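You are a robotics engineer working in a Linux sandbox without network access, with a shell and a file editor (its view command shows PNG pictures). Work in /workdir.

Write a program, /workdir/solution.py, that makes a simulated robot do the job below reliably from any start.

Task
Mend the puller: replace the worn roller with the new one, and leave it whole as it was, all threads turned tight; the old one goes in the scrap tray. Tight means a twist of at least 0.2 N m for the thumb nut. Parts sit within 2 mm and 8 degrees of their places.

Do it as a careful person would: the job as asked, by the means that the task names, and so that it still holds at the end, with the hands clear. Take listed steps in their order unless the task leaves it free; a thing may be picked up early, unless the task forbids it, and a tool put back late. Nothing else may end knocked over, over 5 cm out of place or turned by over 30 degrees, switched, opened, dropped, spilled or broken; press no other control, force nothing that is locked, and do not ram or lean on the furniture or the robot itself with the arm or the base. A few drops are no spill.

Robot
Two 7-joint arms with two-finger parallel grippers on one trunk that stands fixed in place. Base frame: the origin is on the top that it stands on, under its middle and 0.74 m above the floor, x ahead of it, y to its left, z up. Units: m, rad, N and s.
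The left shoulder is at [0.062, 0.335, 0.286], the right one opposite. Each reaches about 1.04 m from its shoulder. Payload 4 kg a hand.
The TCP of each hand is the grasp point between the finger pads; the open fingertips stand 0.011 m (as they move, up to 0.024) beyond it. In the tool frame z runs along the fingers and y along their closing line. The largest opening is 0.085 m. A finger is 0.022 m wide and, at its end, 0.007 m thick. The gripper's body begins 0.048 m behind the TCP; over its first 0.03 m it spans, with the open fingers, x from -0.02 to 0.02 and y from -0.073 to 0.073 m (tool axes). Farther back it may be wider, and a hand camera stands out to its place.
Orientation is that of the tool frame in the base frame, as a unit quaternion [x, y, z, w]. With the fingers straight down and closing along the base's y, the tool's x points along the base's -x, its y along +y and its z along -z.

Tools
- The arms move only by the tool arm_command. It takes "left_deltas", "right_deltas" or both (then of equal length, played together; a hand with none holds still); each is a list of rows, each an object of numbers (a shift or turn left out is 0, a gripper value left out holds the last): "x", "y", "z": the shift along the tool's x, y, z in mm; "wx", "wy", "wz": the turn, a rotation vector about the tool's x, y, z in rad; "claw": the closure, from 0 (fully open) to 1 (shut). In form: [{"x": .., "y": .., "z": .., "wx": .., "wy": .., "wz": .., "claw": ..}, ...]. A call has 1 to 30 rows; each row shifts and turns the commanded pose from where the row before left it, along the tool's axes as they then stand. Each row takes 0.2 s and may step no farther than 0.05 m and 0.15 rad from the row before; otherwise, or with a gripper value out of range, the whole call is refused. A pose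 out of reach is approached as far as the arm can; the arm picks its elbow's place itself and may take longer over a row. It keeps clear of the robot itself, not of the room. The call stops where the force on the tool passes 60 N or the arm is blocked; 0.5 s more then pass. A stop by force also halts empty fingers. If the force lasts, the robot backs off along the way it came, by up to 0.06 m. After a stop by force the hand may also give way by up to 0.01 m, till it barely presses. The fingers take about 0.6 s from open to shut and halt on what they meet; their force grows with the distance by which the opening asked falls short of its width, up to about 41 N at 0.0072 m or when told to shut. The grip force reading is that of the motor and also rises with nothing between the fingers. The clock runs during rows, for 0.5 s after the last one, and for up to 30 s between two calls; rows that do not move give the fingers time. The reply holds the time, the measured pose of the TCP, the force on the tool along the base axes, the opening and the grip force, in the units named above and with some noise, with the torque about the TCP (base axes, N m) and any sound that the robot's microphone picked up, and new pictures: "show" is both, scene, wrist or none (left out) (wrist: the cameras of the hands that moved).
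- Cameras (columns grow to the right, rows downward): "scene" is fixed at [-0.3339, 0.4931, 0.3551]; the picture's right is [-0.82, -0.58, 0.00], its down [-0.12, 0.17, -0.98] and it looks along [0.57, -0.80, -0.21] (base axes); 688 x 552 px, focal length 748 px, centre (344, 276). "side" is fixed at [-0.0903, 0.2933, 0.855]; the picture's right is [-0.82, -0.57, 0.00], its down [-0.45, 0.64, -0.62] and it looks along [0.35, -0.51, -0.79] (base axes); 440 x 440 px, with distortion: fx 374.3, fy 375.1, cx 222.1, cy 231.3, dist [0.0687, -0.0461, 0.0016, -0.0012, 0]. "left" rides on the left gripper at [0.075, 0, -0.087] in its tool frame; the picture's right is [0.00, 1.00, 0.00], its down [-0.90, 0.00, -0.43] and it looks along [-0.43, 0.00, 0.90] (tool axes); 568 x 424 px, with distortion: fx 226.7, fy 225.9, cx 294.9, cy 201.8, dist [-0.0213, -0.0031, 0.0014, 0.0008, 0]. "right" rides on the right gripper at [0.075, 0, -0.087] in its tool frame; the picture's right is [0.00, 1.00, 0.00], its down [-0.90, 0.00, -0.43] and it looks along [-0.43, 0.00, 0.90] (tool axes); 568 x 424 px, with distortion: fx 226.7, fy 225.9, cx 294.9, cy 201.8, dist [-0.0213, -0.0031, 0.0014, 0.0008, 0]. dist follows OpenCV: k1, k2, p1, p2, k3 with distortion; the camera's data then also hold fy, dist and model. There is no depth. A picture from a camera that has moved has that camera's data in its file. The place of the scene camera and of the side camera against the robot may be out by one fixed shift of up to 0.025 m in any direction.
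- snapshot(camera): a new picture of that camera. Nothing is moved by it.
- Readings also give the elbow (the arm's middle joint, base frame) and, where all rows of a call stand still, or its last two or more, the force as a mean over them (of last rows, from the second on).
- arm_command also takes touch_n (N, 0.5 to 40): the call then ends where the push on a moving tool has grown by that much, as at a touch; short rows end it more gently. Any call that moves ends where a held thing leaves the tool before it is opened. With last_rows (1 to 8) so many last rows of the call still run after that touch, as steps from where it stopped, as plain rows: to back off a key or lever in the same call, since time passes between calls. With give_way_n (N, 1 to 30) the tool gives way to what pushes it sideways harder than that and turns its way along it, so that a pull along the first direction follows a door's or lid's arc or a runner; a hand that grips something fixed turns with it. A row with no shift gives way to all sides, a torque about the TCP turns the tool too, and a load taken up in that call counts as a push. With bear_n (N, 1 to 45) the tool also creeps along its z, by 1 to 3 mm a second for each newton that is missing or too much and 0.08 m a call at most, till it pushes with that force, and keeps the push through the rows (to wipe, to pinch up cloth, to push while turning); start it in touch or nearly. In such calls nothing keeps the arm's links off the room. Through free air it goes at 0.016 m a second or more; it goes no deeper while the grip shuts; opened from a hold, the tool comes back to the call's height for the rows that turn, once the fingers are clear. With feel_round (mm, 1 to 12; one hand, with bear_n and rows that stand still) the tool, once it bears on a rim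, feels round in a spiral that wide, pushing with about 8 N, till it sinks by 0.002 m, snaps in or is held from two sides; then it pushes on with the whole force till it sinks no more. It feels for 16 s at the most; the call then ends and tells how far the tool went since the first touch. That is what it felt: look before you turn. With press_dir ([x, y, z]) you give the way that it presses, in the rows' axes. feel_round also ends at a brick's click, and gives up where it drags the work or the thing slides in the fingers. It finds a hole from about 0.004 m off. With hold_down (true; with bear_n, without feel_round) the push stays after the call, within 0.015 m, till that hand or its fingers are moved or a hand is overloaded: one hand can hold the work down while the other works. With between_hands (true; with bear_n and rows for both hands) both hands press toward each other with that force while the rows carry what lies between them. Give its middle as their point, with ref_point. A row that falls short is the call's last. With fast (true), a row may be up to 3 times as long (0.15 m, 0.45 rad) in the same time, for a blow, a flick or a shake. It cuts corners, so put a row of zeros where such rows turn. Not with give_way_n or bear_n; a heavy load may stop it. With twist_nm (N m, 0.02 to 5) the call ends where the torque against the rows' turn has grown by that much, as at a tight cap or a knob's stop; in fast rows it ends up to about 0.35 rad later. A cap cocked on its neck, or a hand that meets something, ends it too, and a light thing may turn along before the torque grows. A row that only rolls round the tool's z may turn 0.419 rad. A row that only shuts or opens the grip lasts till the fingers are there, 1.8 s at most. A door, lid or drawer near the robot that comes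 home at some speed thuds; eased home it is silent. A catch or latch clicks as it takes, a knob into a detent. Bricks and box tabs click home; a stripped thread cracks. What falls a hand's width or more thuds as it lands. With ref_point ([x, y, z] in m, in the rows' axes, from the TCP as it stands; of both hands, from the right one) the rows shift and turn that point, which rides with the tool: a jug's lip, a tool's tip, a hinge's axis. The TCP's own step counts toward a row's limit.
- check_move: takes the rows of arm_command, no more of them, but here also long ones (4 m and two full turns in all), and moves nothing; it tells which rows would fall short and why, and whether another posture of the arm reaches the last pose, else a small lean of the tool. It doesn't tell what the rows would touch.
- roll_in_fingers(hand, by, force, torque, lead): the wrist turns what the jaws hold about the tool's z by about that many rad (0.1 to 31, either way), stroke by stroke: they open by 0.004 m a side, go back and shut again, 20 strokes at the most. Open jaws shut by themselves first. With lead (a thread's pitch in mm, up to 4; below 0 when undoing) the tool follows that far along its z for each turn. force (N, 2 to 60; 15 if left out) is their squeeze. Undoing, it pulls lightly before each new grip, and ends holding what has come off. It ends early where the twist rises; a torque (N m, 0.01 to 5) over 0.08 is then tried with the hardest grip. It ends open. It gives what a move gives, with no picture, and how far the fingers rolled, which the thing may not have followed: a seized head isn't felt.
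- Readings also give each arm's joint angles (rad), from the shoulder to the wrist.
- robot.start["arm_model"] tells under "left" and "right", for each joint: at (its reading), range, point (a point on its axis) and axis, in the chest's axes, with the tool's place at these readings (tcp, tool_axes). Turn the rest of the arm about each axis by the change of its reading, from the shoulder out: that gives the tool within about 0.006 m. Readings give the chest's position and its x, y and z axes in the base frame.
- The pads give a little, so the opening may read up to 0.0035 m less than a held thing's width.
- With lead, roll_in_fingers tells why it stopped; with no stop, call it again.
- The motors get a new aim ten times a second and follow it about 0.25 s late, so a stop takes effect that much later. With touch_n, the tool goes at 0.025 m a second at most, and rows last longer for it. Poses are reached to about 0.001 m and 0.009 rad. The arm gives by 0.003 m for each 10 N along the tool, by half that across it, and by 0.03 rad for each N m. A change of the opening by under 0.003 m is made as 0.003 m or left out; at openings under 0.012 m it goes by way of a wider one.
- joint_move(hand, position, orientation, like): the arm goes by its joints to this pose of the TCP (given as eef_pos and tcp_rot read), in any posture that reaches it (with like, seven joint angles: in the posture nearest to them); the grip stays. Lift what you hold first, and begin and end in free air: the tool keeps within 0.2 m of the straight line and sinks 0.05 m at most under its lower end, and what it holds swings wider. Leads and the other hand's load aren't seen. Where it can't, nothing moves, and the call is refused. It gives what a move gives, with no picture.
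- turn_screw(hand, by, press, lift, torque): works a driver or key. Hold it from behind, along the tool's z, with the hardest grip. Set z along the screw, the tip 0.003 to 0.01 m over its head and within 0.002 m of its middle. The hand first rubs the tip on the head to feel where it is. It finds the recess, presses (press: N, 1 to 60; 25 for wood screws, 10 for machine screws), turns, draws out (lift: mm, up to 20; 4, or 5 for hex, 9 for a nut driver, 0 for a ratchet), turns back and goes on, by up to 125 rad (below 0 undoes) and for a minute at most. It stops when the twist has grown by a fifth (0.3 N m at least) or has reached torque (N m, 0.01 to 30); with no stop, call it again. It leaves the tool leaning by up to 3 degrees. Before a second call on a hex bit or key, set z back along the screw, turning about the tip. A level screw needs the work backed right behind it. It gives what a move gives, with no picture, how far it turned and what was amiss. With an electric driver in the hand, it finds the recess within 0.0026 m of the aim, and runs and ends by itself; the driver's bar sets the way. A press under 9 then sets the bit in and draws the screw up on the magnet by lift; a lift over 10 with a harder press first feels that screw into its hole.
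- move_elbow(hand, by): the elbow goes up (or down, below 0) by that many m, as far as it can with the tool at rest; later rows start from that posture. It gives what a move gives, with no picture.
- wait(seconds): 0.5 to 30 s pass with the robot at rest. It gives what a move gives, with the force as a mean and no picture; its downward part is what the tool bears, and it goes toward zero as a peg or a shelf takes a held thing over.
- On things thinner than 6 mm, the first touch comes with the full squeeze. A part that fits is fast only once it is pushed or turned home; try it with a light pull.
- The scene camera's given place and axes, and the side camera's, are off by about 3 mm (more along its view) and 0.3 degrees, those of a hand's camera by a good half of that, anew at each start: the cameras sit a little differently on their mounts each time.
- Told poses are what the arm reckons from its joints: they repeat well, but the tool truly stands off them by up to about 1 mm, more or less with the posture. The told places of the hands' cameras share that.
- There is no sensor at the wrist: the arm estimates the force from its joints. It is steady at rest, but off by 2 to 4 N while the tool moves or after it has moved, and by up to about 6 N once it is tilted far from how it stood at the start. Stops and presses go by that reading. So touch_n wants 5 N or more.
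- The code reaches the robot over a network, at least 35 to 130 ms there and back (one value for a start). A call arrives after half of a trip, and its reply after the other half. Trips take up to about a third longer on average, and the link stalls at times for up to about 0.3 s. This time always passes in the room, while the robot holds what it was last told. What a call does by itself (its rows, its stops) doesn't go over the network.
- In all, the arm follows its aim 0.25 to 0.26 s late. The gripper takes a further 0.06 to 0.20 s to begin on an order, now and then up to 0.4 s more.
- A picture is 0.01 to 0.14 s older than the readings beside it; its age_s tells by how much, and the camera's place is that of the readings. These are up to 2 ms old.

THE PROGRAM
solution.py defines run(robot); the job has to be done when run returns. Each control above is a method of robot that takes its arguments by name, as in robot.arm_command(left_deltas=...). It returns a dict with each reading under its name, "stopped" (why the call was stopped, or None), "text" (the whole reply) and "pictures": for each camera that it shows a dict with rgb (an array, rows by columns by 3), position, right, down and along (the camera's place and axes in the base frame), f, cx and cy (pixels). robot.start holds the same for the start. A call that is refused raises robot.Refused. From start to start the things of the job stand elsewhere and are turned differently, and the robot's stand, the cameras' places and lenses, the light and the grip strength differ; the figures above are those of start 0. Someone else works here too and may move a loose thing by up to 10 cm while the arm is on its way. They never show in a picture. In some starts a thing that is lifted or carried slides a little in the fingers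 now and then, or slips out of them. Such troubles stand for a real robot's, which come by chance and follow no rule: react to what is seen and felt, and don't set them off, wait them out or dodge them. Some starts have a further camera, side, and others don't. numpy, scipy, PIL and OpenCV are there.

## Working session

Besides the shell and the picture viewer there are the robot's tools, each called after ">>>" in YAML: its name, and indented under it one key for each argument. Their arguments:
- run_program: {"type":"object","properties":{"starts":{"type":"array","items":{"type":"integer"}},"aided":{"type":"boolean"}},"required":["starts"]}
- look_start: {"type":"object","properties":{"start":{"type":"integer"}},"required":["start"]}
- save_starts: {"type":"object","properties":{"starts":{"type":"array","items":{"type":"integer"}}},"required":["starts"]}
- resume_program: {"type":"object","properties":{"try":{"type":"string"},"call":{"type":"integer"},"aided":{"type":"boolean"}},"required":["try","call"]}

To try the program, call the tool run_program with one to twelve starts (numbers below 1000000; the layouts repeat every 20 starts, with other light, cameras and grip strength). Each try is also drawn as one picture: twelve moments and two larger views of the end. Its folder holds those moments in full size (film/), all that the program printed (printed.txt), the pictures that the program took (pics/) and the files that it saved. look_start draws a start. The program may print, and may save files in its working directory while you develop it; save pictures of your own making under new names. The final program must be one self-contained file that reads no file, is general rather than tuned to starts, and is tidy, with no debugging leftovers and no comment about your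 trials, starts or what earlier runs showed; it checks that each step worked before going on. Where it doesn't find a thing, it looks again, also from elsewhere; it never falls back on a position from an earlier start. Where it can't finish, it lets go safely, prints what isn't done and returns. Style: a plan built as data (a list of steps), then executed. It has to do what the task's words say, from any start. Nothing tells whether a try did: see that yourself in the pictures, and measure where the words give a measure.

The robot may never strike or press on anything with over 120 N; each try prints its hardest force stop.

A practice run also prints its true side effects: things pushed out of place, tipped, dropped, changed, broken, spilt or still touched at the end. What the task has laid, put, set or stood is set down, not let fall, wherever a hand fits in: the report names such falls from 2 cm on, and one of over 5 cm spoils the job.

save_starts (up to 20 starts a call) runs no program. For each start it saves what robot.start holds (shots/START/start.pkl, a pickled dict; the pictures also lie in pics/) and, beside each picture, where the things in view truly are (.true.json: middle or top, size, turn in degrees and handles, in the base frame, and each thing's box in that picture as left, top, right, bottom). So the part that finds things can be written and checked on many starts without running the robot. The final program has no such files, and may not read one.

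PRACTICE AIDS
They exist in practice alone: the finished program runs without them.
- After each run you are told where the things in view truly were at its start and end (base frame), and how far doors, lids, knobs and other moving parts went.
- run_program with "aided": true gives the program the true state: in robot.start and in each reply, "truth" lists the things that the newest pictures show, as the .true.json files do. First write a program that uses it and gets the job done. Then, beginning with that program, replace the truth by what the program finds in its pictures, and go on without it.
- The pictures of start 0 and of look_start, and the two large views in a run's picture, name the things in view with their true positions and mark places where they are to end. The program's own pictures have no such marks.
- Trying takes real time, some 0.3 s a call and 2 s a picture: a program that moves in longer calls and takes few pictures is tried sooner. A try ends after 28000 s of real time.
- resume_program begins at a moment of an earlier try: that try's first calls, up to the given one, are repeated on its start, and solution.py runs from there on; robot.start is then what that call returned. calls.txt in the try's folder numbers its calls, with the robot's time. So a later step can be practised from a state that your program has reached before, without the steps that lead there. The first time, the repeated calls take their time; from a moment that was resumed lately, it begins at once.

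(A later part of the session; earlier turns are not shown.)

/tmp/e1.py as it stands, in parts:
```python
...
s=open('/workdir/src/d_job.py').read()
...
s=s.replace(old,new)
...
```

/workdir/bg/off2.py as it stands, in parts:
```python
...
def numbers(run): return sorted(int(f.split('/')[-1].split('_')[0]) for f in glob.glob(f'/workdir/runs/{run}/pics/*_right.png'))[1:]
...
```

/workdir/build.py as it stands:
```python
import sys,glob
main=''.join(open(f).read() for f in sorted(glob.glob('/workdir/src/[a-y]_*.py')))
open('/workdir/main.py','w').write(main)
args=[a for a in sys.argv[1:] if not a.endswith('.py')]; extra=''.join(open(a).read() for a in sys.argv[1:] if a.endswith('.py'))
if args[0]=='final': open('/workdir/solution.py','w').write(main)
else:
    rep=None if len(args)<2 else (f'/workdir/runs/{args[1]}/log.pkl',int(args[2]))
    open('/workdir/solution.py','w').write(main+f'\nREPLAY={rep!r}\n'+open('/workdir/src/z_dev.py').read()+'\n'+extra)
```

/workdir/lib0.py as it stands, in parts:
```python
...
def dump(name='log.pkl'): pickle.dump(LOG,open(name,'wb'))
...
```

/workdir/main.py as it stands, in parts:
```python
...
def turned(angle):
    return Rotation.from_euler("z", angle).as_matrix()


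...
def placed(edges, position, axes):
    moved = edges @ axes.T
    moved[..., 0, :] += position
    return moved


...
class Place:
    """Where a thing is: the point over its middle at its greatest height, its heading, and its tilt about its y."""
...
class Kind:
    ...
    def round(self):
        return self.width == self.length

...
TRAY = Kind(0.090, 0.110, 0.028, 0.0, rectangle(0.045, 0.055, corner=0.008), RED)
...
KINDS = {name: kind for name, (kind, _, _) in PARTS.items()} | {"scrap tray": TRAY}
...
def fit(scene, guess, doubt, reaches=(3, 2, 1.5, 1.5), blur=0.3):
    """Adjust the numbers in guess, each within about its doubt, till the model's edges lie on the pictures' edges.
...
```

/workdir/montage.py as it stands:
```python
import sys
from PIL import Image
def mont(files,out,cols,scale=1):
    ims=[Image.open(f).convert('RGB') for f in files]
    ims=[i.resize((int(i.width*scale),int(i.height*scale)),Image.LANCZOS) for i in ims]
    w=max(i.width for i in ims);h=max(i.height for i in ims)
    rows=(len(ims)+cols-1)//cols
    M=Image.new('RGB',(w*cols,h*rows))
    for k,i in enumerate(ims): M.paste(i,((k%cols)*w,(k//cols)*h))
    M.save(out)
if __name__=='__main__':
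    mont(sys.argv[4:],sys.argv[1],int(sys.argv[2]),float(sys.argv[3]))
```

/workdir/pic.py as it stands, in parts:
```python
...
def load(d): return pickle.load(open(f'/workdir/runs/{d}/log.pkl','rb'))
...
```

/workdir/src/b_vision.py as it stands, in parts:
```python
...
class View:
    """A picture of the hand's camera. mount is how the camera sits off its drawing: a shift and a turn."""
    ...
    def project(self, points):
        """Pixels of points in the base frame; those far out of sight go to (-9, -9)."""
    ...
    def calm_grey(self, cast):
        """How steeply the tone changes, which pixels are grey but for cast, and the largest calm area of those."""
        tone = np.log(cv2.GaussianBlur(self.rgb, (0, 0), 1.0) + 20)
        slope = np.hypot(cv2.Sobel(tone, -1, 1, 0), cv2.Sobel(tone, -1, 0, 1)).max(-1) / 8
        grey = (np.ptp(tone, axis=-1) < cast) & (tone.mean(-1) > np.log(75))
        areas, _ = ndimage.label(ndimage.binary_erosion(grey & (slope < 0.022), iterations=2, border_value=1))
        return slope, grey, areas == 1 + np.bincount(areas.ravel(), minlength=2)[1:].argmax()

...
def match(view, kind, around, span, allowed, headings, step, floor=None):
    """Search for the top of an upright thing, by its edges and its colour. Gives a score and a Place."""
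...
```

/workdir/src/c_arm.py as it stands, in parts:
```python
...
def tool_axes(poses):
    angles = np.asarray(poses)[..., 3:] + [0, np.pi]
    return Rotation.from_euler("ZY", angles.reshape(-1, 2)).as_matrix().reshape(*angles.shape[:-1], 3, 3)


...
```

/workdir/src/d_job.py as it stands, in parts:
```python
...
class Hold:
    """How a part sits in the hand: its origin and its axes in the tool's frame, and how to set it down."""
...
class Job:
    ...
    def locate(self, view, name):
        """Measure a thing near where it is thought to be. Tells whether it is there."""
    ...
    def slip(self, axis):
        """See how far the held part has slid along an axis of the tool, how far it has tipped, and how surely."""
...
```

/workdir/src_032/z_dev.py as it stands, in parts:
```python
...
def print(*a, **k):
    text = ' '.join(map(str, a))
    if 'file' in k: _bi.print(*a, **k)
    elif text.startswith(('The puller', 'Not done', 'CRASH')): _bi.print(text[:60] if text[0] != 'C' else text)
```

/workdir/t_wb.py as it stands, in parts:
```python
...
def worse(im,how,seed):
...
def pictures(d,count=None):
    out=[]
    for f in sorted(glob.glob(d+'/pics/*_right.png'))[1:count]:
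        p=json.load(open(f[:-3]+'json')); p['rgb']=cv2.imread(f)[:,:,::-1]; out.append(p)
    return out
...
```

```bash
cd /workdir && cat > t_wb2.py <<'EOF'
import os; os.environ['OMP_NUM_THREADS']=os.environ['OPENBLAS_NUM_THREADS']='1'
import glob,re,sys,pickle,cv2,numpy as np,main as M
from multiprocessing import Pool
cv2.setNumThreads(1)
np.set_printoptions(suppress=True,precision=2,linewidth=200)
ST=pickle.load(open('shots/0/start.pkl','rb'))
class R: start=ST
match0,fit0=M.match,M.fit
def view(r,mount,gains): p=r['pictures']['right']; return M.View(dict(p,rgb=cv2.imdecode(p['rgb'],1)),np.array(r['right_eef_pos']),mount,gains)
def one(d):
    log=pickle.load(open(d+'/log.pkl','rb'))['log']; first=[r for _,_,r in log if r.get('pictures')][0]
    v=view(first,np.zeros(6),np.ones(3)); gains=M.TABLE_GREY/np.median(v.rgb[v.calm_grey(0.5)[2]],axis=0)
    job=M.Job(R()); best=0; head=0; out=[]; seen={}; rec={}; hold=None; done=set()
    def m(*a): r=match0(*a); rec['score']=r[0]; return r
    def f(*a,**k): r=fit0(*a,**k); rec['share']=max(rec.get('share',0),r[1]); return r
    M.match,M.fit=m,f
    for l in open(d+'/notes.txt'):
        x=re.match(r'\[(\d+) t\d+\] +(.*)',l)
        if not x: continue
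        n,x=int(x[1]),x[2]
        h=re.match(r'hold ([a-z ]+) \[(.*?)\] lean (-?\d+)',x)
        if h: hold=(h[1],np.array(h[2].split(),float)/1000,np.radians(int(h[3])))
        g=re.match(r'fit ([\d.]+) \[(.*)\]',x)
        if g:
            v=np.array(g[2].split(),float)/1000
            if len(v)==9 and float(g[1])>best: best,job.mount=float(g[1]),v[3:]
            if len(v)==3: head=v[2]
            if len(v)==5 and n not in done:
                done.add(n); res=[]
                job.hold=M.Hold(hold[0],hold[1],M.tool_axes([0,0,0,-np.pi/2,hold[2]]).T,0,0)
                for gn in (np.ones(3),gains):
                    job.arm.view=lambda mt:view(log[n-1][2],mt,gn); s=job.slip(0); res+=[1,1-abs(s[0])*1000/3,s[2],s[0]*1000,0]
                out.append(('held '+hold[0].replace('left ','').replace('right ',''),d[5:],n,res))
        g=re.match(r'locate ([a-z ]+) True \[(.*?)\]',x)
        if g and seen.get(g[1],0)<2:
            seen[g[1]]=seen.get(g[1],0)+1; res=[]
            for gn in (np.ones(3),gains):
                job.places[g[1]]=M.Place(np.array(g[2].split(),float)/1000,head); rec.clear()
                ok=job.locate(view(log[n-1][2],job.mount,gn),g[1]); res+=[ok,rec['score'],rec.get('share',0),*job.places[g[1]].top[:2]*1000]
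            out.append((g[1].replace('left ','').replace('right ',''),d[5:],n,res))
    return out
if __name__=='__main__':
    D=[d for d in sorted(glob.glob('runs/02[2-6]_*')+glob.glob('runs/031_*')) if os.path.exists(d+'/log.pkl')]
    out=sum(Pool(2).map(one,D),[]); pickle.dump(out,open('/tmp/wb2.pkl','wb'))
    for name in sorted({o[0] for o in out}):
        A=np.array([o[3] for o in out if o[0]==name],float)
        print(f'{name:20s}',len(A),'ok',A[:,0].sum(),A[:,5].sum(),'score min',A[:,[1,6]].min(0),'p5',np.percentile(A[:,[1,6]],5,axis=0),'mean',A[:,[1,6]].mean(0),'share min',A[:,[2,7]].min(0),'mean',A[:,[2,7]].mean(0),'shift max %.2f'%abs(A[:,3:5]-A[:,8:]).max())
EOF
time timeout 570 python3 t_wb2.py
```

```text
bearing plate        103 ok 103.0 103.0 score min [0.38 0.38] p5 [0.58 0.58] mean [0.78 0.78] share min [0.53 0.54] mean [0.89 0.89] shift max 0.05
gear cover           100 ok 100.0 100.0 score min [0.53 0.53] p5 [0.61 0.61] mean [0.69 0.69] share min [0.83 0.84] mean [0.98 0.98] shift max 0.01
held bearing plate   51 ok 51.0 51.0 score min [0.7 0.7] p5 [0.78 0.78] mean [0.91 0.91] share min [0.75 0.76] mean [0.89 0.89] shift max 0.01
held gear cover      46 ok 46.0 46.0 score min [0.7 0.7] p5 [0.75 0.75] mean [0.9 0.9] share min [0.73 0.72] mean [0.9 0.9] shift max 0.06
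held large gear      56 ok 56.0 56.0 score min [0.2  0.19] p5 [0.58 0.58] mean [0.83 0.83] share min [0.29 0.29] mean [0.45 0.46] shift max 0.28
held new roller      63 ok 63.0 63.0 score min [0.71 0.71] p5 [0.78 0.79] mean [0.9 0.9] share min [0.54 0.54] mean [0.68 0.68] shift max 0.16
held small gear      62 ok 62.0 62.0 score min [-2. -2.] p5 [0.65 0.65] mean [0.77 0.77] share min [0.33 0.33] mean [0.56 0.55] shift max 0.19
held spacer          99 ok 99.0 99.0 score min [0.32 0.32] p5 [0.75 0.76] mean [0.89 0.89] share min [0.54 0.57] mean [0.76 0.75] shift max 0.16
held thumb nut       91 ok 91.0 91.0 score min [0.41 0.41] p5 [0.73 0.74] mean [0.88 0.88] share min [0.58 0.54] mean [0.81 0.81] shift max 0.27
large gear           101 ok 101.0 101.0 score min [0.73 0.67] p5 [0.85 0.85] mean [0.9 0.9] share min [0.44 0.44] mean [0.62 0.62] shift max 0.17
new roller           102 ok 102.0 102.0 score min [0.56 0.56] p5 [0.59 0.59] mean [0.73 0.73] share min [0.51 0.54] mean [0.8 0.8] shift max 0.09
scrap tray           104 ok 104.0 104.0 score min [0.39 0.4 ] p5 [0.47 0.49] mean [0.68 0.68] share min [0.4 0.4] mean [0.68 0.68] shift max 3.15
small gear           100 ok 100.0 100.0 score min [0.72 0.69] p5 [0.74 0.74] mean [0.8 0.8] share min [0.44 0.41] mean [0.59 0.59] shift max 0.88
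spacer               204 ok 204.0 204.0 score min [0.54 0.54] p5 [0.68 0.68] mean [0.73 0.73] share min [0.6  0.55] mean [0.91 0.91] shift max 0.08
thumb nut            206 ok 206.0 206.0 score min [0.62 0.61] p5 [0.78 0.78] mean [0.83 0.83] share min [0.54 0.54] mean [0.8 0.8] shift max 0.17
worn roller          95 ok 95.0 95.0 score min [0.53 0.54] p5 [0.59 0.59] mean [0.7 0.7] share min [0.43 0.54] mean [0.88 0.88] shift max 0.26
real	3m19.723s
user	6m14.601s
sys	0m9.276s
```

```bash
cd /workdir && cat > t_320.py <<'EOF'
import t_wb,numpy as np,main as M,cv2,glob,sys
d='runs/032_start320'; P=t_wb.pictures(d); F=sorted(glob.glob(d+'/pics/*_right.png'))[1:]
o=t_wb.one((d,'none')); print(o); mount=o[4]/1000; ims=[]
M.match,M.fit=t_wb.match0,t_wb.fit0
job=M.Job(t_wb.R()); job.places['scrap tray']=M.Place(np.array([*o[3][4:]/1000,0.028]),0.0)
for f,p in zip(F,P):
    if p['position'][1]<-0.17 and p['position'][2]<0.35:
        v=t_wb.view(p,mount,np.ones(3)); ok=job.locate(v,'scrap tray'); pl=job.places['scrap tray']
        print(f[-13:],np.round(v.tcp,3),ok,pl.top*1000,np.degrees(pl.heading))
        im=np.ascontiguousarray(p['rgb'][:,:,::-1])
        for place,c in ((pl,(0,255,0)),(M.Place(np.array([.27,-.29,.028])),(255,0,255))):
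            for q in v.project(M.placed(M.TRAY.edges,place.top,place.axes)[:,::4,0]).reshape(-1,2): cv2.circle(im,tuple(np.rint(q).astype(int)),1,c,-1)
        cv2.putText(im,f[-13:],(4,14),0,0.5,(0,255,255)); ims.append(im)
while len(ims)%3: ims.append(ims[0]*0)
cv2.imwrite('v/m.png',np.vstack([np.hstack(ims[i:i+3]) for i in range(0,min(len(ims),9),3)]))
EOF
python3 t_320.py
```

```text
('runs/032_start320', [0.687187671661377, 0.6867642402648926, 0.7969070076942444, 0.6829420328140259, 0.9128141403198242, np.int64(13895)], array([0.9 , 0.89, 0.91], dtype=float32), array([ 139. ,   24.1,   96. , -232. ,  264. , -292. ]), array([-0.27,  1.22, -0.16,  2.63,  1.7 ,  3.32]))
221_right.png [ 0.27 -0.32  0.14] True [ 269.15 -290.96   28.  ] -0.02471627193818437
232_right.png [ 0.27 -0.28  0.13] True [ 270.   -291.31   28.  ] -0.24642517207275533
237_right.png [ 0.27 -0.28  0.1 ] True [ 269.67 -291.64   28.  ] -0.40696272186251536
562_right.png [ 0.27 -0.32  0.14] True [ 276.54 -291.78   28.  ] -0.4063278013872929
566_right.png [ 0.27 -0.33  0.14] True [ 266.   -291.86   28.  ] -0.3656470074523357
```

View /workdir/v/m.png

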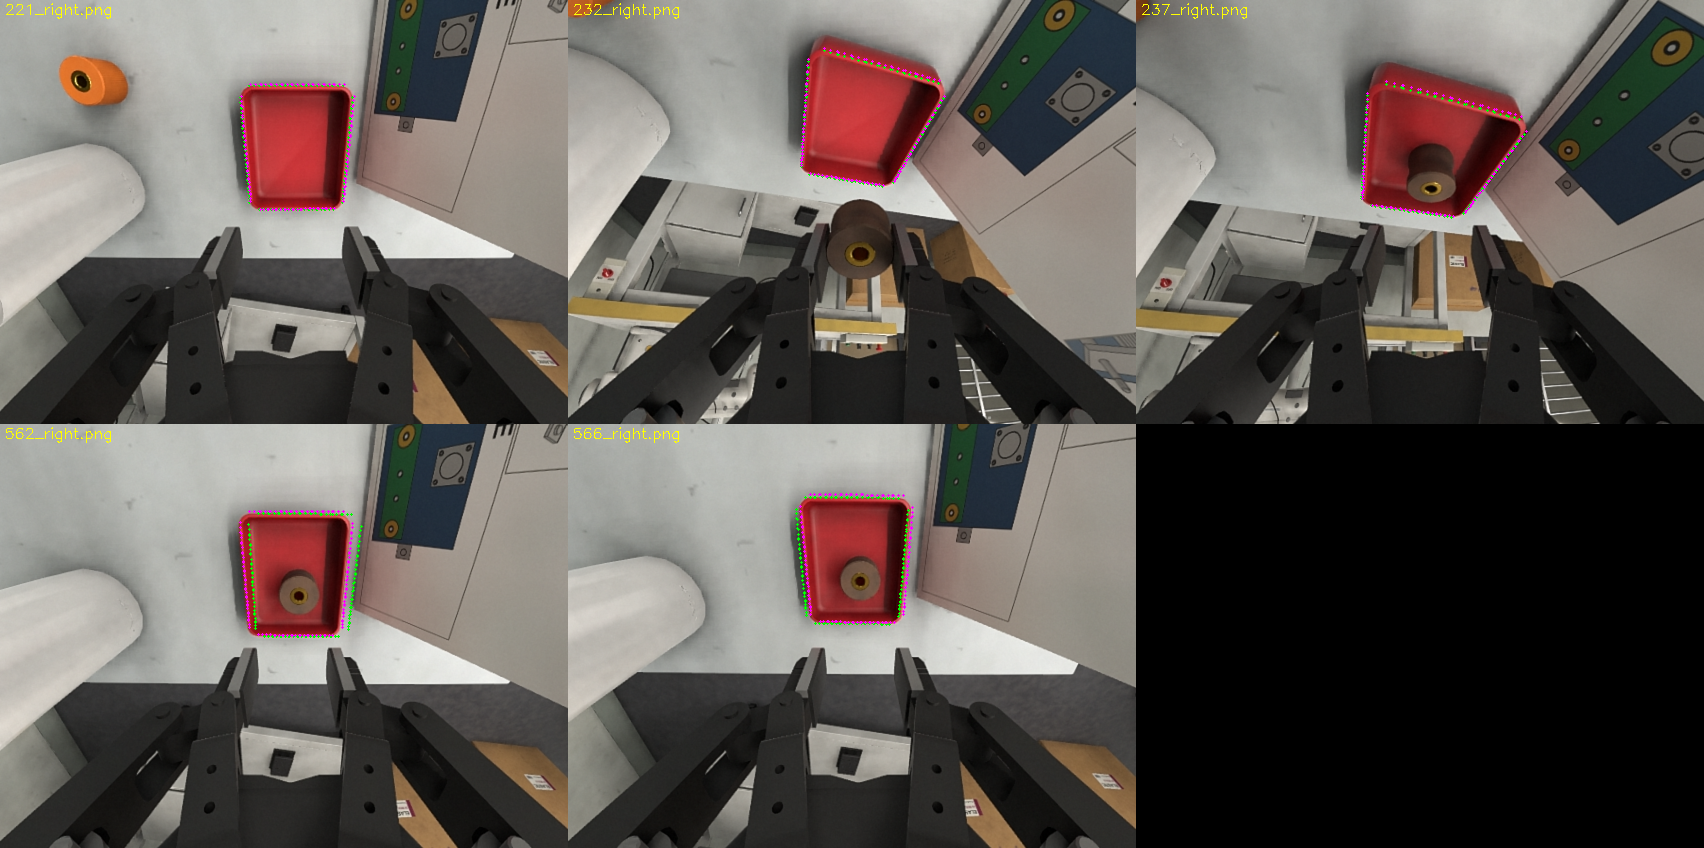

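```bash
cd /workdir && python3 build.py final && cp solution.py final_033.py && rm -rf src_033 && cp -r src src_033 && md5sum solution.py && awk 'length>120{print FILENAME": "FNR}' solution.py; diff final_032.py solution.py; timeout 300 python3 mock.py 11 | tail -2
```

```text
a65db8d777d10103038b5fc67f63cdd8  solution.py
14a15
>     ("balance_colours",),
261a263
> TABLE_GREY = 155    # what the table's colour is scaled to; the tints hold for pictures so balanced
267,268c269,270
<     def __init__(self, picture, tcp, mount):
<         self.rgb = np.asarray(picture["rgb"], np.float32)
---
>     def __init__(self, picture, tcp, mount, gains):
>         self.rgb = np.minimum(picture["rgb"] * gains, 255 * min(1, *gains)).astype(np.float32)
301,302c303,304
<     def bare_table(self, points):
<         """Which points of the table top show bare: they lie in the largest calm grey area of the picture."""
---
>     def calm_grey(self, cast):
>         """How steeply the tone changes, which pixels are grey but for cast, and the largest calm area of those."""
305c307
<         grey = (np.ptp(tone, axis=-1) < 0.2) & (tone.mean(-1) > np.log(75))
---
>         grey = (np.ptp(tone, axis=-1) < cast) & (tone.mean(-1) > np.log(75))
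307,308c309,314
<         largest = 1 + np.bincount(areas.ravel(), minlength=2)[1:].argmax()
<         table = ndimage.binary_dilation(areas == largest, iterations=3)
---
>         return slope, grey, areas == 1 + np.bincount(areas.ravel(), minlength=2)[1:].argmax()
> 
>     def bare_table(self, points):
>         """Which points of the table top show bare: they lie in the largest calm grey area of the picture."""
>         slope, grey, calm = self.calm_grey(cast=0.2)
>         table = ndimage.binary_dilation(calm, iterations=3)
496a503
>         self.gains = np.ones(3)     # for the red, green and blue of its camera
598c605
<         return View(self.reply["pictures"][self.hand], self.tcp, mount)
---
>         return View(self.reply["pictures"][self.hand], self.tcp, mount, self.gains)
776a784,794
> 
>     def balance_colours(self):
>         """Scale the camera's colours so that the table shows the same grey in any light."""
>         for spot in SURVEY_SPOTS + FURTHER_SPOTS:
>             self.arm.move(np.array([*spot, SURVEY_HEIGHT, HOME_YAW, 0]))
>             view = self.arm.view(self.mount)
>             _, _, table = view.calm_grey(cast=0.5)
>             if table.mean() > 0.1:
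>                 self.arm.gains = TABLE_GREY / np.median(view.rgb[table], axis=0)
>                 return
>         raise Trouble("the table does not show")
11 ok 9s choices [3726, 1764, 975, 888, 2767, 933, 869, 660, 506, 1221] roller [[-90.0, 0.0], [-30.0, 10.0], [-90.0, -20.0], [-90.0, -20.0], [-90.0, 0.0]] zmax 0.16
```

>>> run_program:
  starts: [317,11,1005,1010,1016]

```text
start 317: the program ran to its end; ended at 917 s after 520 calls; force stops 0; side effects: none; picture: runs/034_start317/film.png
truly, at the start (base frame, m): roller middle [0.321, 0.128, 0.015], turned 149.0 degrees; knurled wheel middle [0.19, 0.008, 0.029], turned -90.0 degrees; bearing plate middle [0.19, 0.025, 0.049], turned -90.0 degrees; large gear middle [0.19, 0.04, 0.058], turned -90.0 degrees; gear cover middle [0.19, 0.025, 0.071], turned -90.0 degrees; spacer middle [0.19, -0.035, 0.06], turned -90.0 degrees; thumb nut middle [0.19, 0.085, 0.082], turned -90.0 degrees; thumb nut middle [0.19, -0.035, 0.082], turned -90.0 degrees; worn roller middle [0.19, 0.04, 0.029], turned -90.0 degrees; scrap top [0.32, -0.29, 0.004], turned -90.0 degrees; elastic puller leaflet middle [0.479, -0.115, 0.133], turned -90.0 degrees; scrap tray middle [0.32, -0.29, 0.014], turned -90.0 degrees; tension unit leaflet middle [0.479, 0.485, 0.133], turned -90.0 degrees
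truly, at the end (base frame, m): roller middle [0.19, 0.04, 0.029], turned 150.0 degrees; knurled wheel middle [0.19, 0.008, 0.029], turned -90.0 degrees; bearing plate middle [0.19, 0.025, 0.049], turned -90.0 degrees; large gear middle [0.19, 0.04, 0.058], turned -90.0 degrees; gear cover middle [0.19, 0.026, 0.071], turned -91.0 degrees; spacer middle [0.19, -0.035, 0.06], turned -90.0 degrees; thumb nut middle [0.19, 0.085, 0.082], turned 66.0 degrees; thumb nut middle [0.19, -0.035, 0.082], turned 34.0 degrees; worn roller middle [0.318, -0.29, 0.019], turned -45.0 degrees; scrap top [0.32, -0.29, 0.004], turned -90.0 degrees; tension unit leaflet middle [0.479, 0.485, 0.133], turned -90.0 degrees; elastic puller leaflet middle [0.479, -0.115, 0.133], turned -90.0 degrees; scrap tray middle [0.32, -0.29, 0.014], turned -90.0 degrees
take_off: the bearing plate is not between the fingers
The puller is mended and the worn roller is in the scrap tray.

start 11: the program ran to its end; ended at 896 s after 520 calls; force stops 0; side effects: none; picture: runs/034_start11/film.png
truly, at the start (base frame, m): roller middle [0.144, -0.2, 0.015], turned 17.0 degrees; knurled wheel middle [0.14, 0.058, 0.029], turned -90.0 degrees; bearing plate middle [0.14, 0.075, 0.049], turned -90.0 degrees; large gear middle [0.14, 0.09, 0.058], turned -90.0 degrees; small gear middle [0.14, 0.058, 0.058], turned -90.0 degrees; gear cover middle [0.14, 0.075, 0.071], turned -90.0 degrees; spacer middle [0.14, 0.135, 0.06], turned -90.0 degrees; spacer middle [0.14, 0.015, 0.06], turned -90.0 degrees; thumb nut middle [0.14, 0.135, 0.082], turned -90.0 degrees; thumb nut middle [0.14, 0.015, 0.082], turned -90.0 degrees; worn roller middle [0.14, 0.09, 0.029], turned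 -90.0 degrees; scrap top [0.27, -0.24, 0.004], turned -90.0 degrees; elastic puller leaflet middle [0.432, -0.099, 0.133], turned -89.0 degrees; scrap tray middle [0.27, -0.24, 0.014], turned -90.0 degrees; tension unit leaflet middle [0.429, 0.535, 0.133], turned -90.0 degrees
truly, at the end (base frame, m): roller middle [0.14, 0.09, 0.029], turned 17.0 degrees; knurled wheel middle [0.14, 0.058, 0.029], turned -90.0 degrees; bearing plate middle [0.14, 0.075, 0.049], turned -90.0 degrees; large gear middle [0.14, 0.09, 0.058], turned -90.0 degrees; small gear middle [0.14, 0.058, 0.058], turned -91.0 degrees; gear cover middle [0.139, 0.075, 0.071], turned -90.0 degrees; spacer middle [0.14, 0.135, 0.06], turned -90.0 degrees; spacer middle [0.14, 0.015, 0.06], turned -91.0 degrees; thumb nut middle [0.14, 0.135, 0.082], turned 31.0 degrees; thumb nut middle [0.14, 0.015, 0.082], turned 33.0 degrees; worn roller middle [0.267, -0.238, 0.019], turned -30.0 degrees; scrap top [0.27, -0.24, 0.004], turned -90.0 degrees; elastic puller leaflet middle [0.432, -0.099, 0.133], turned -89.0 degrees; tension unit leaflet middle [0.429, 0.535, 0.133], turned -90.0 degrees; scrap tray middle [0.27, -0.24, 0.014], turned -90.0 degrees
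The puller is mended and the worn roller is in the scrap tray.

start 1005: the program ran to its end; ended at 857 s after 498 calls; force stops 0; side effects: none; picture: runs/034_start1005/film.png
truly, at the start (base frame, m): roller middle [0.249, -0.075, 0.015], turned 0.0 degrees; knurled wheel middle [0.29, 0.008, 0.029], turned -90.0 degrees; bearing plate middle [0.29, 0.025, 0.049], turned -90.0 degrees; large gear middle [0.29, 0.04, 0.058], turned -90.0 degrees; gear cover middle [0.29, 0.025, 0.071], turned -90.0 degrees; spacer middle [0.29, 0.085, 0.06], turned -90.0 degrees; thumb nut middle [0.29, 0.085, 0.082], turned -90.0 degrees; thumb nut middle [0.29, -0.035, 0.082], turned -90.0 degrees; worn roller middle [0.29, 0.04, 0.029], turned -90.0 degrees; scrap top [0.36, -0.131, 0.004], turned -8.0 degrees; elastic puller leaflet middle [0.569, -0.068, 0.133], turned -94.0 degrees; scrap tray middle [0.36, -0.131, 0.014], turned -8.0 degrees; tension unit leaflet middle [0.579, 0.485, 0.133], turned -90.0 degrees
truly, at the end (base frame, m): roller middle [0.29, 0.04, 0.029], turned 15.0 degrees; knurled wheel middle [0.29, 0.008, 0.029], turned -90.0 degrees; bearing plate middle [0.29, 0.025, 0.049], turned -90.0 degrees; large gear middle [0.29, 0.04, 0.058], turned -90.0 degrees; gear cover middle [0.29, 0.025, 0.071], turned -91.0 degrees; spacer middle [0.29, 0.085, 0.06], turned -132.0 degrees; thumb nut middle [0.29, 0.085, 0.082], turned -151.0 degrees; thumb nut middle [0.29, -0.035, 0.082], turned 30.0 degrees; worn roller middle [0.361, -0.13, 0.019], turned -90.0 degrees; scrap top [0.36, -0.131, 0.004], turned -8.0 degrees; scrap tray middle [0.36, -0.131, 0.014], turned -8.0 degrees; tension unit leaflet middle [0.579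, 0.485, 0.133], turned -90.0 degrees; elastic puller leaflet middle [0.569, -0.068, 0.133], turned -94.0 degrees
The puller is mended and the worn roller is in the scrap tray.

start 1010: the program ran to its end; ended at 1124 s after 645 calls; force stops 0; side effects: none; picture: runs/034_start1010/film.png
truly, at the start (base frame, m): roller middle [0.433, 0.027, 0.015], turned -52.0 degrees; knurled wheel middle [0.29, 0.058, 0.029], turned -90.0 degrees; bearing plate middle [0.29, 0.075, 0.049], turned -90.0 degrees; large gear middle [0.29, 0.09, 0.058], turned -90.0 degrees; gear cover middle [0.29, 0.075, 0.071], turned -90.0 degrees; spacer middle [0.29, 0.015, 0.06], turned -90.0 degrees; thumb nut middle [0.29, 0.135, 0.082], turned -90.0 degrees; thumb nut middle [0.29, 0.015, 0.082], turned -90.0 degrees; worn roller middle [0.29, 0.09, 0.029], turned -90.0 degrees; scrap top [0.324, -0.137, 0.004], turned -80.0 degrees; elastic puller leaflet middle [0.582, -0.031, 0.133], turned -89.0 degrees; scrap tray middle [0.324, -0.137, 0.014], turned -80.0 degrees
truly, at the end (base frame, m): roller middle [0.29, 0.09, 0.029], turned -142.0 degrees; knurled wheel middle [0.29, 0.058, 0.029], turned -90.0 degrees; bearing plate middle [0.29, 0.075, 0.049], turned -91.0 degrees; large gear middle [0.29, 0.09, 0.058], turned -90.0 degrees; gear cover middle [0.29, 0.075, 0.071], turned -90.0 degrees; spacer middle [0.29, 0.015, 0.06], turned -90.0 degrees; thumb nut middle [0.29, 0.135, 0.082], turned 16.0 degrees; thumb nut middle [0.29, 0.015, 0.082], turned 32.0 degrees; worn roller middle [0.324, -0.137, 0.019], turned -135.0 degrees; scrap top [0.324, -0.137, 0.004], turned -80.0 degrees; scrap tray middle [0.324, -0.137, 0.014], turned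 -80.0 degrees; tension unit leaflet middle [0.579, 0.535, 0.133], turned -90.0 degrees; elastic puller leaflet middle [0.582, -0.031, 0.133], turned -89.0 degrees
put_on: there is no free way for the hand
put_on: the bearing plate does not go down to its seat
put_on: there is no room for the hand
put_on: there is no free way for the hand
put_on: there is no free way for the hand
put_on: there is no free way for the hand
The puller is mended and the worn roller is in the scrap tray.

start 1016: the program ran to its end; ended at 866 s after 497 calls; force stops 0; side effects: none; picture: runs/034_start1016/film.png
truly, at the start (base frame, m): roller middle [0.278, 0.037, 0.015], turned 111.0 degrees; knurled wheel middle [0.14, 0.058, 0.029], turned -90.0 degrees; bearing plate middle [0.14, 0.075, 0.049], turned -90.0 degrees; large gear middle [0.14, 0.09, 0.058], turned -90.0 degrees; small gear middle [0.14, 0.058, 0.058], turned -90.0 degrees; gear cover middle [0.14, 0.075, 0.071], turned -90.0 degrees; spacer middle [0.14, 0.015, 0.06], turned -90.0 degrees; thumb nut middle [0.14, 0.135, 0.082], turned -90.0 degrees; thumb nut middle [0.14, 0.015, 0.082], turned -90.0 degrees; scrap top [0.184, -0.106, 0.004], turned -16.0 degrees; elastic puller leaflet middle [0.429, -0.065, 0.133], turned -90.0 degrees; tension unit leaflet middle [0.429, 0.535, 0.133], turned -90.0 degrees; scrap tray middle [0.184, -0.106, 0.014], turned -16.0 degrees
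truly, at the end (base frame, m): roller middle [0.14, 0.09, 0.029], turned 36.0 degrees; knurled wheel middle [0.14, 0.058, 0.029], turned -90.0 degrees; bearing plate middle [0.14, 0.075, 0.049], turned -90.0 degrees; large gear middle [0.14, 0.09, 0.058], turned -83.0 degrees; small gear middle [0.14, 0.058, 0.058], turned -60.0 degrees; gear cover middle [0.14, 0.075, 0.071], turned -90.0 degrees; spacer middle [0.14, 0.015, 0.06], turned -91.0 degrees; thumb nut middle [0.14, 0.135, 0.082], turned 51.0 degrees; thumb nut middle [0.14, 0.015, 0.082], turned 36.0 degrees; worn roller middle [0.184, -0.105, 0.019], turned -90.0 degrees; scrap top [0.184, -0.106, 0.004], turned -16.0 degrees; elastic puller leaflet middle [0.429, -0.065, 0.133], turned -90.0 degrees; scrap tray middle [0.184, -0.106, 0.014], turned -16.0 degrees; tension unit leaflet middle [0.429, 0.535, 0.133], turned -90.0 degrees
The puller is mended and the worn roller is in the scrap tray.
```

```bash
cd /workdir; python3 - <<'EOF'
import glob,json,numpy as np,t_wb,main as M
d='runs/034_start1010'; P=t_wb.pictures(d); F=sorted(glob.glob(d+'/pics/*_right.png'))[1:]
for f,p in zip(F,P):
    v=t_wb.view(p,np.zeros(6),np.ones(3)); a=v.tool
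    print(f[-13:-10],(v.tcp*1000).round().astype(int).tolist(),round(np.degrees(np.arctan2(-a[0,1],a[1,1]))),round(np.degrees(np.arctan2(a[2,0],-a[2,2]))),end=' | ')
EOF
```

```text
007 [300, -201, 330] -90 0 | 009 [300, -201, 330] -90 0 | 012 [241, -21, 330] -90 0 | 014 [240, 169, 330] -90 0 | 019 [291, 73, 190] -90 0 | 021 [290, 33, 125] -90 0 | 024 [291, 73, 125] 180 0 | 026 [290, 114, 125] 90 0 | 029 [291, 73, 125] -90 0 | 085 [377, -37, 80] -90 0 | 132 [269, -37, 81] -90 0 | 147 [197, 35, 76] -90 0 | 161 [225, 169, 83] -90 0 | 175 [189, 143, 81] -90 0 | 189 [279, 196, 80] -45 0 | 203 [197, 205, 79] -90 0 | 217 [423, 196, 77] -75 0 | 221 [320, -158, 138] -90 0 | 232 [324, -138, 129] -135 0 | 237 [324, -138, 93] -135 0 | 242 [433, 25, 89] 0 0 | 244 [434, 26, 60] 0 0 | 252 [291, 89, 115] -90 0 | 256 [290, 89, 116] -90 0 | 261 [291, 90, 115] -90 0 | 266 [290, 89, 115] -90 0 | 272 [290, 89, 116] -90 0 | 285 [423, 196, 78] 105 0 | 288 [422, 196, 38] 105 0 | 301 [422, 197, 77] -75 0 | 306 [423, 197, 78] -75 0 | 308 [423, 197, 38] -75 0 | 315 [290, 74, 120] -90 0 | 340 [431, 215, 78] -90 0 | 356 [433, 216, 220] -90 0 | 360 [435, 216, 118] -105 0 | 366 [440, 240, 78] -90 0 | 368 [439, 240, 38] -90 0 | 380 [413, 233, 77] -75 0 | 384 [413, 233, 79] -75 0 | 386 [413, 233, 38] -75 0 | 399 [386, 224, 77] 0 0 | 403 [386, 225, 78] 0 0 | 405 [386, 224, 38] 0 0 | 418 [386, 223, 78] 180 0 | 427 [390, 224, 79] 0 10 | 429 [390, 224, 39] 0 10 | 436 [291, 71, 120] -90 10 | 451 [196, 206, 80] -90 0 | 453 [197, 206, 41] -90 0 | 461 [290, 89, 105] -90 0 | 471 [279, 197, 81] -45 0 | 473 [279, 196, 42] -45 0 | 480 [289, 56, 106] -90 0 | 490 [189, 144, 82] -90 0 | 492 [189, 144, 47] -90 0 | 499 [290, 134, 124] -90 0 | 509 [226, 170, 82] -90 0 | 511 [225, 169, 46] -90 0 | 517 [290, 15, 123] -90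 0 | 527 [197, 34, 79] -90 0 | 529 [198, 35, 38] -90 0 | 537 [290, 75, 120] -90 0 | 552 [271, -37, 82] -75 0 | 559 [291, 133, 124] -90 0 | 569 [378, -39, 82] -90 0 | 572 [377, -38, 47] -90 0 | 578 [291, 14, 122] -90 0 | 691 [322, -163, 139] -89 0 | 694 [325, -163, 145] -89 0 | 698 [290, 49, 144] -90 0 | 
```

```bash
cd /workdir && P=runs/034_start1010/pics; python3 montage.py v/m.png 3 1 $P/252_right.png $P/285_right.png $P/301_right.png $P/315_right.png $P/340_right.png $P/356_right.png $P/366_right.png $P/399_right.png $P/436_right.png; sed -n 225,330p runs/034_start1010/calls.txt | awk '{printf "%s:%s:%s ", $1,$2,substr($4,1,3)}'
```

```text
225:439.6:arm 226:440.9:arm 227:441.7:arm 228:442.4:arm 229:443.6:arm 230:445.1:arm 231:446.5:arm 232:447.2:arm 233:448.0:arm 234:449.1:arm 235:450.7:arm 236:454.1:arm 237:455.0:arm 238:456.2:arm 239:457.3:arm 240:457.4:che 241:458.2:arm 242:459.0:arm 243:463.7:arm 244:465.2:arm 245:466.1:arm 246:466.9:arm 247:468.1:arm 248:468.9:arm 249:470.5:arm 250:472.1:arm 251:473.1:arm 252:475.4:arm 253:477.1:che 254:478.7:arm 255:483.8:arm 256:485.2:arm 257:486.5:arm 258:489.1:arm 259:490.1:arm 260:491.2:arm 261:492.0:arm 262:493.0:arm 263:493.1:che 264:493.8:arm 265:494.6:arm 266:495.9:arm 267:496.7:arm 268:498.1:arm 269:499.8:arm 270:500.7:arm 271:502.0:arm 272:503.8:arm 273:504.7:arm 274:505.5:arm 275:506.5:arm 276:508.1:arm 277:509.1:arm 278:510.2:arm 279:511.2:arm 280:512.3:arm 281:513.1:arm 282:514.7:arm 283:531.9:arm 284:533.0:arm 285:550.2:arm 286:551.3:arm 287:568.5:arm 288:569.6:arm 289:586.8:arm 290:588.1:arm 291:589.3:che 292:590.9:arm 293:592.0:arm 294:594.6:arm 295:596.4:arm 296:597.5:arm 297:598.3:arm 298:599.3:arm 299:600.5:arm 300:600.5:che 301:601.3:arm 302:605.2:arm 303:605.9:arm 304:607.9:arm 305:609.5:arm 306:612.2:arm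 307:612.4:che 308:613.3:arm 309:615.2:arm 310:617.0:arm 311:617.9:arm 312:618.6:arm 313:619.6:che 314:620.5:arm 315:621.8:arm 316:622.6:arm 317:624.0:arm 318:624.1:che 319:624.8:arm 320:625.8:arm 321:626.7:arm 322:627.5:arm 323:628.7:arm 324:629.4:arm 325:630.8:arm 326:632.5:arm 327:633.4:arm 328:635.9:arm 329:637.0:che 330:638.0:arm 
```

View /workdir/v/m.png

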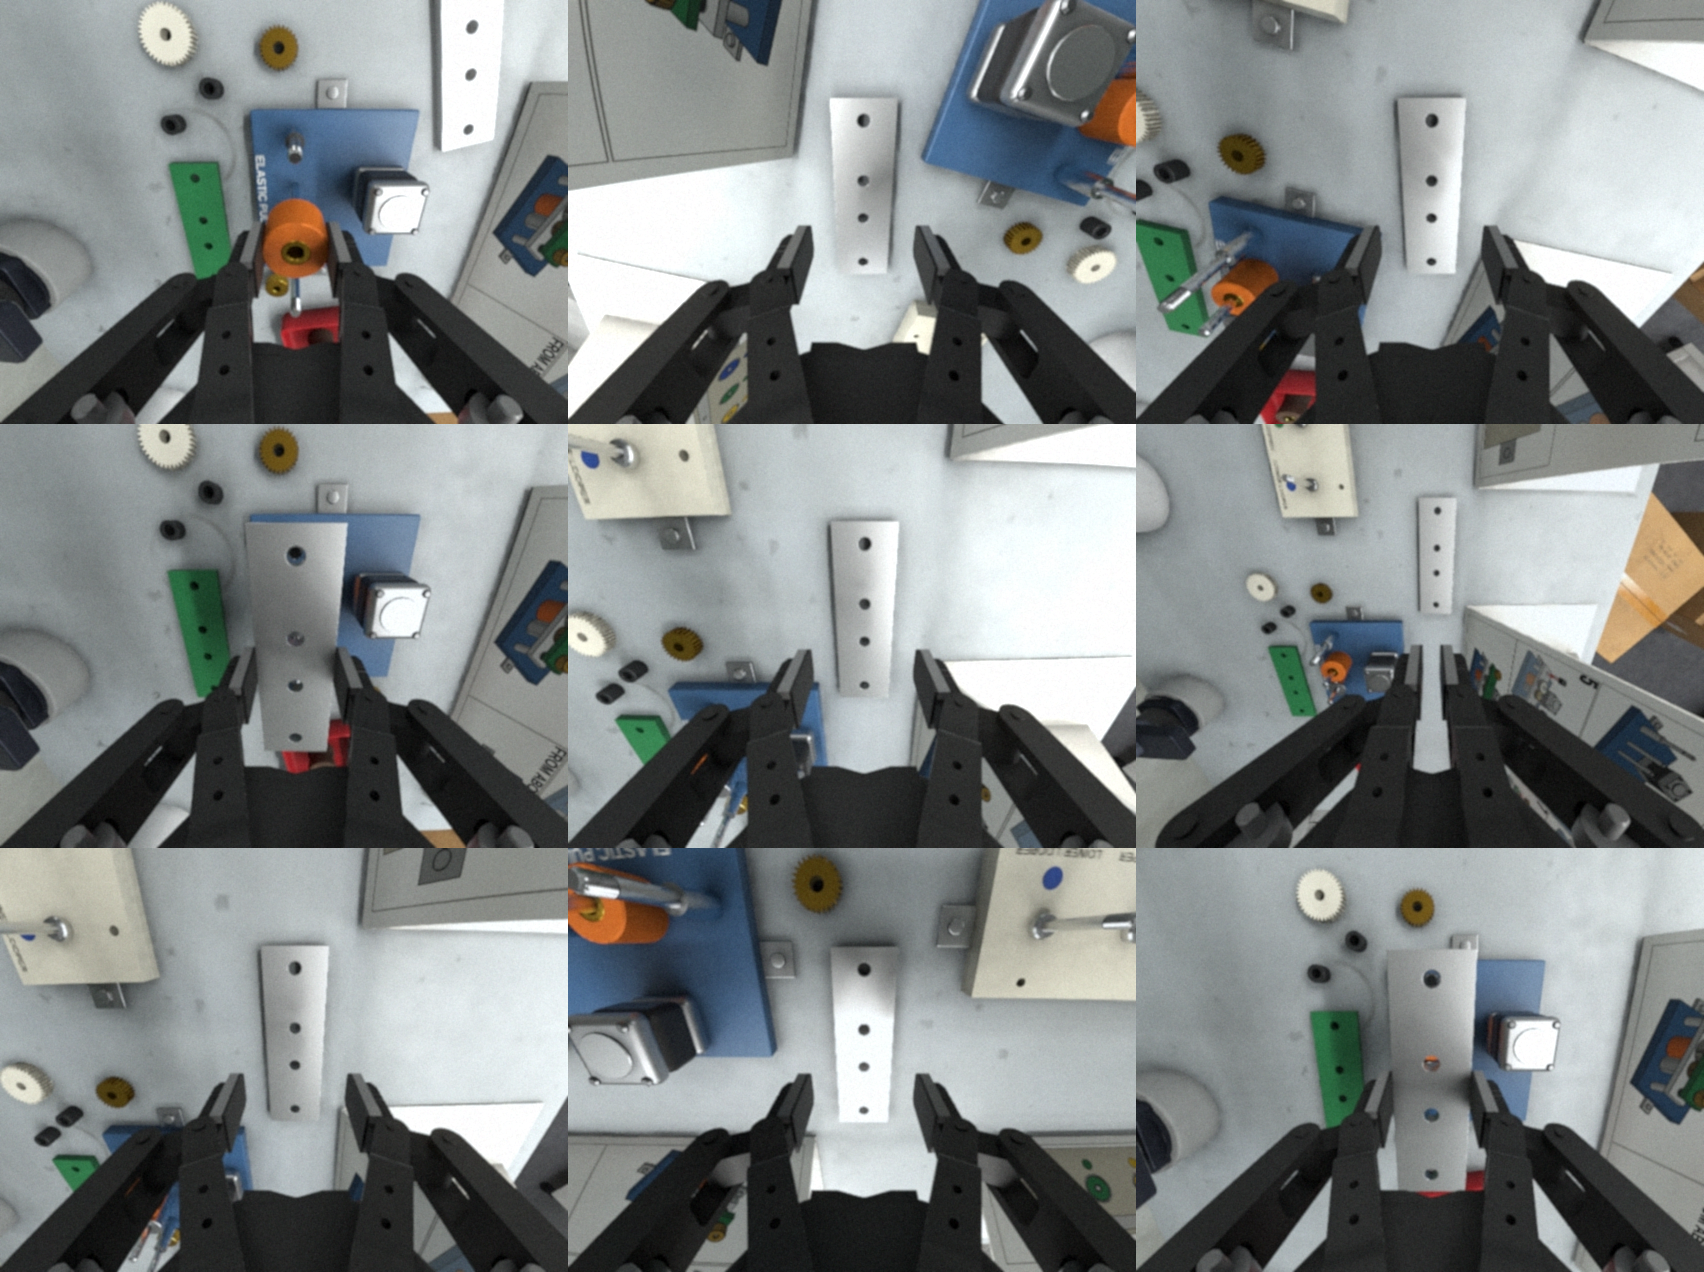

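```bash
cd /workdir && cat > t_flip2.py <<'EOF'
import os; os.environ['OMP_NUM_THREADS']=os.environ['OPENBLAS_NUM_THREADS']='1'
import glob,re,sys,pickle,cv2,numpy as np,main as M,t_wb
from multiprocessing import Pool
np.set_printoptions(suppress=True,precision=2,linewidth=200)
M.match,M.fit=t_wb.match0,t_wb.fit0
def collect_one(d):
    log=pickle.load(open(d+'/log.pkl','rb'))['log']; first=[r for _,_,r in log if r.get('pictures')][0]; out=[]; best=0; heads=[]
    p=first['pictures']['right']; v=M.View(dict(p,rgb=cv2.imdecode(p['rgb'],1)),np.zeros(3),np.zeros(6),np.ones(3)); gains=M.TABLE_GREY/np.median(v.rgb[v.calm_grey(0.5)[2]],axis=0)
    for l in open(d+'/notes.txt'):
        x=re.match(r'\[(\d+) t\d+\] +(.*)',l)
        if not x: continue
        n,x=int(x[1]),x[2]; g=re.match(r'fit ([\d.]+) \[(.*)\]',x)
        if g:
            v=np.array(g[2].split(),float)/1000
            if len(v)==9 and float(g[1])>best: best,mount=float(g[1]),v[3:]
        g=re.match(r'locate (gear cover|bearing plate) True \[(.*?)\] truth \[(.*?)\] yaw (\S+) tilt (\d+)',x)
        if g and int(g[5])<5:
            r=log[n-1][2]
            out.append(dict(run=d[5:],n=n,name=g[1],top=np.array(g[2].split(),float)/1000,heading=np.radians(float(g[4])+90),pic=r['pictures']['right'],tcp=np.array(r['right_eef_pos']),mount=mount,gains=gains))
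    return out
def collect():
    D=[d for d in sorted(glob.glob('runs/02[2-6]_*')+glob.glob('runs/031_*')) if os.path.exists(d+'/log.pkl')]
    C=sum(map(collect_one,D),[])
    d='runs/034_start1010'; o=t_wb.one((d,'none')); M.match,M.fit=t_wb.match0,t_wb.fit0
    P=dict(zip([int(f[-13:-10]) for f in sorted(glob.glob(d+'/pics/*_right.png'))[1:]],t_wb.pictures(d)))
    for n,xy,h in ((217,(423,196),15),(285,(423,196),15),(288,(423,196),15),(301,(422,197),195),(306,(422,197),195),(308,(422,197),195),(340,(431,215),180),(360,(440,240),180),(366,(440,240),180),(368,(440,240),180),(380,(413,233),195),(384,(413,233),195),(386,(413,233),195),(399,(386,224),270),(403,(386,224),270),(405,(386,224),270),(418,(386,224),90),(427,(386,224),90),(429,(386,224),90)):
        v=t_wb.view(P[n],np.zeros(6),np.ones(3)); C.append(dict(run='1010',n=n,name='bearing plate',top=np.array([*xy,8])/1000,heading=np.radians(h),pic=dict(P[n],rgb=cv2.imencode('.png',P[n]['rgb'])[1]),tcp=v.tcp,mount=o[4]/1000,gains=o[2]))
    return C
if not os.path.exists('flips.pkl'): pickle.dump(collect(),open('flips.pkl','wb'))
C=pickle.load(open('flips.pkl','rb'))
def view(c,how='none'): return M.View(dict(c['pic'],rgb=t_wb.worse(cv2.imdecode(c['pic']['rgb'],1),how,0)),c['tcp'],c['mount'],c['gains'])
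def base(c,v):
    kind=M.KINDS[c['name']]
    score,seen=M.match(v,kind,c['top'],0.02,M.anywhere,c['heading']+np.radians(np.arange(-9,9.1,1.5)),0.001)
    def scene(numbers): return [(v,M.placed(kind.edges,[*numbers[:2],c['top'][2]],M.turned(numbers[2])))]
    return score,[M.fit(scene,[*seen.top[:2],seen.heading+f],[0.003,0.003,0.05]) for f in (0,np.pi)]
def one(c):
    score,fits=base(c,view(c)); return score,fits[0][1],fits[1][1]
if __name__=='__main__':
    R=np.array(Pool(2).map(one,C)); d=R[:,1]-R[:,2]
    for c,r in zip(C,R):
        if c['run']=='1010' or r[1]-r[2]<0.02: print(c['run'],c['n'],c['name'],r,'%.3f'%(r[1]-r[2]))
    for name in ('gear cover','bearing plate'):
        k=np.array([c['name']==name and c['run']!='1010' for c in C]); print(name,k.sum(),np.percentile(d[k],[0,1,5,25,50]))
EOF
time timeout 570 python3 t_flip2.py
```

```text
022_start202 247 bearing plate [0.84 0.58 0.58] -0.008
022_start213 256 bearing plate [0.63 0.75 0.78] -0.033
022_start216 249 bearing plate [0.73 0.76 0.75] 0.004
024_start254 487 bearing plate [0.84 0.5  0.51] -0.011
025_start269 366 bearing plate [0.7  0.62 0.62] 0.000
025_start269 383 bearing plate [0.95 0.84 0.85] -0.014
1010 217 bearing plate [0.91 0.72 0.74] -0.028
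1010 285 bearing plate [0.75 0.6  0.56] 0.036
1010 288 bearing plate [0.79 0.67 0.58] 0.091
1010 301 bearing plate [0.91 0.8  0.77] 0.029
1010 306 bearing plate [0.93 0.78 0.77] 0.014
1010 308 bearing plate [0.89 0.79 0.77] 0.014
1010 340 bearing plate [0.91 0.76 0.67] 0.086
1010 360 bearing plate [0.83 0.76 0.71] 0.043
1010 366 bearing plate [0.88 0.75 0.7 ] 0.045
1010 368 bearing plate [0.86 0.73 0.61] 0.115
1010 380 bearing plate [0.91 0.77 0.75] 0.023
1010 384 bearing plate [0.94 0.82 0.8 ] 0.014
1010 386 bearing plate [0.91 0.76 0.74] 0.014
1010 399 bearing plate [0.91 0.74 0.7 ] 0.049
1010 403 bearing plate [0.92 0.77 0.75] 0.014
1010 405 bearing plate [0.91 0.7  0.66] 0.043
1010 418 bearing plate [0.68 0.64 0.55] 0.090
1010 427 bearing plate [0.84 0.61 0.57] 0.042
1010 429 bearing plate [0.83 0.62 0.59] 0.028
gear cover 152 [0.06 0.06 0.08 0.1  0.11]
bearing plate 236 [-0.03 -0.01  0.05  0.09  0.11]
real	0m57.429s
user	1m30.441s
sys	0m1.793s
```

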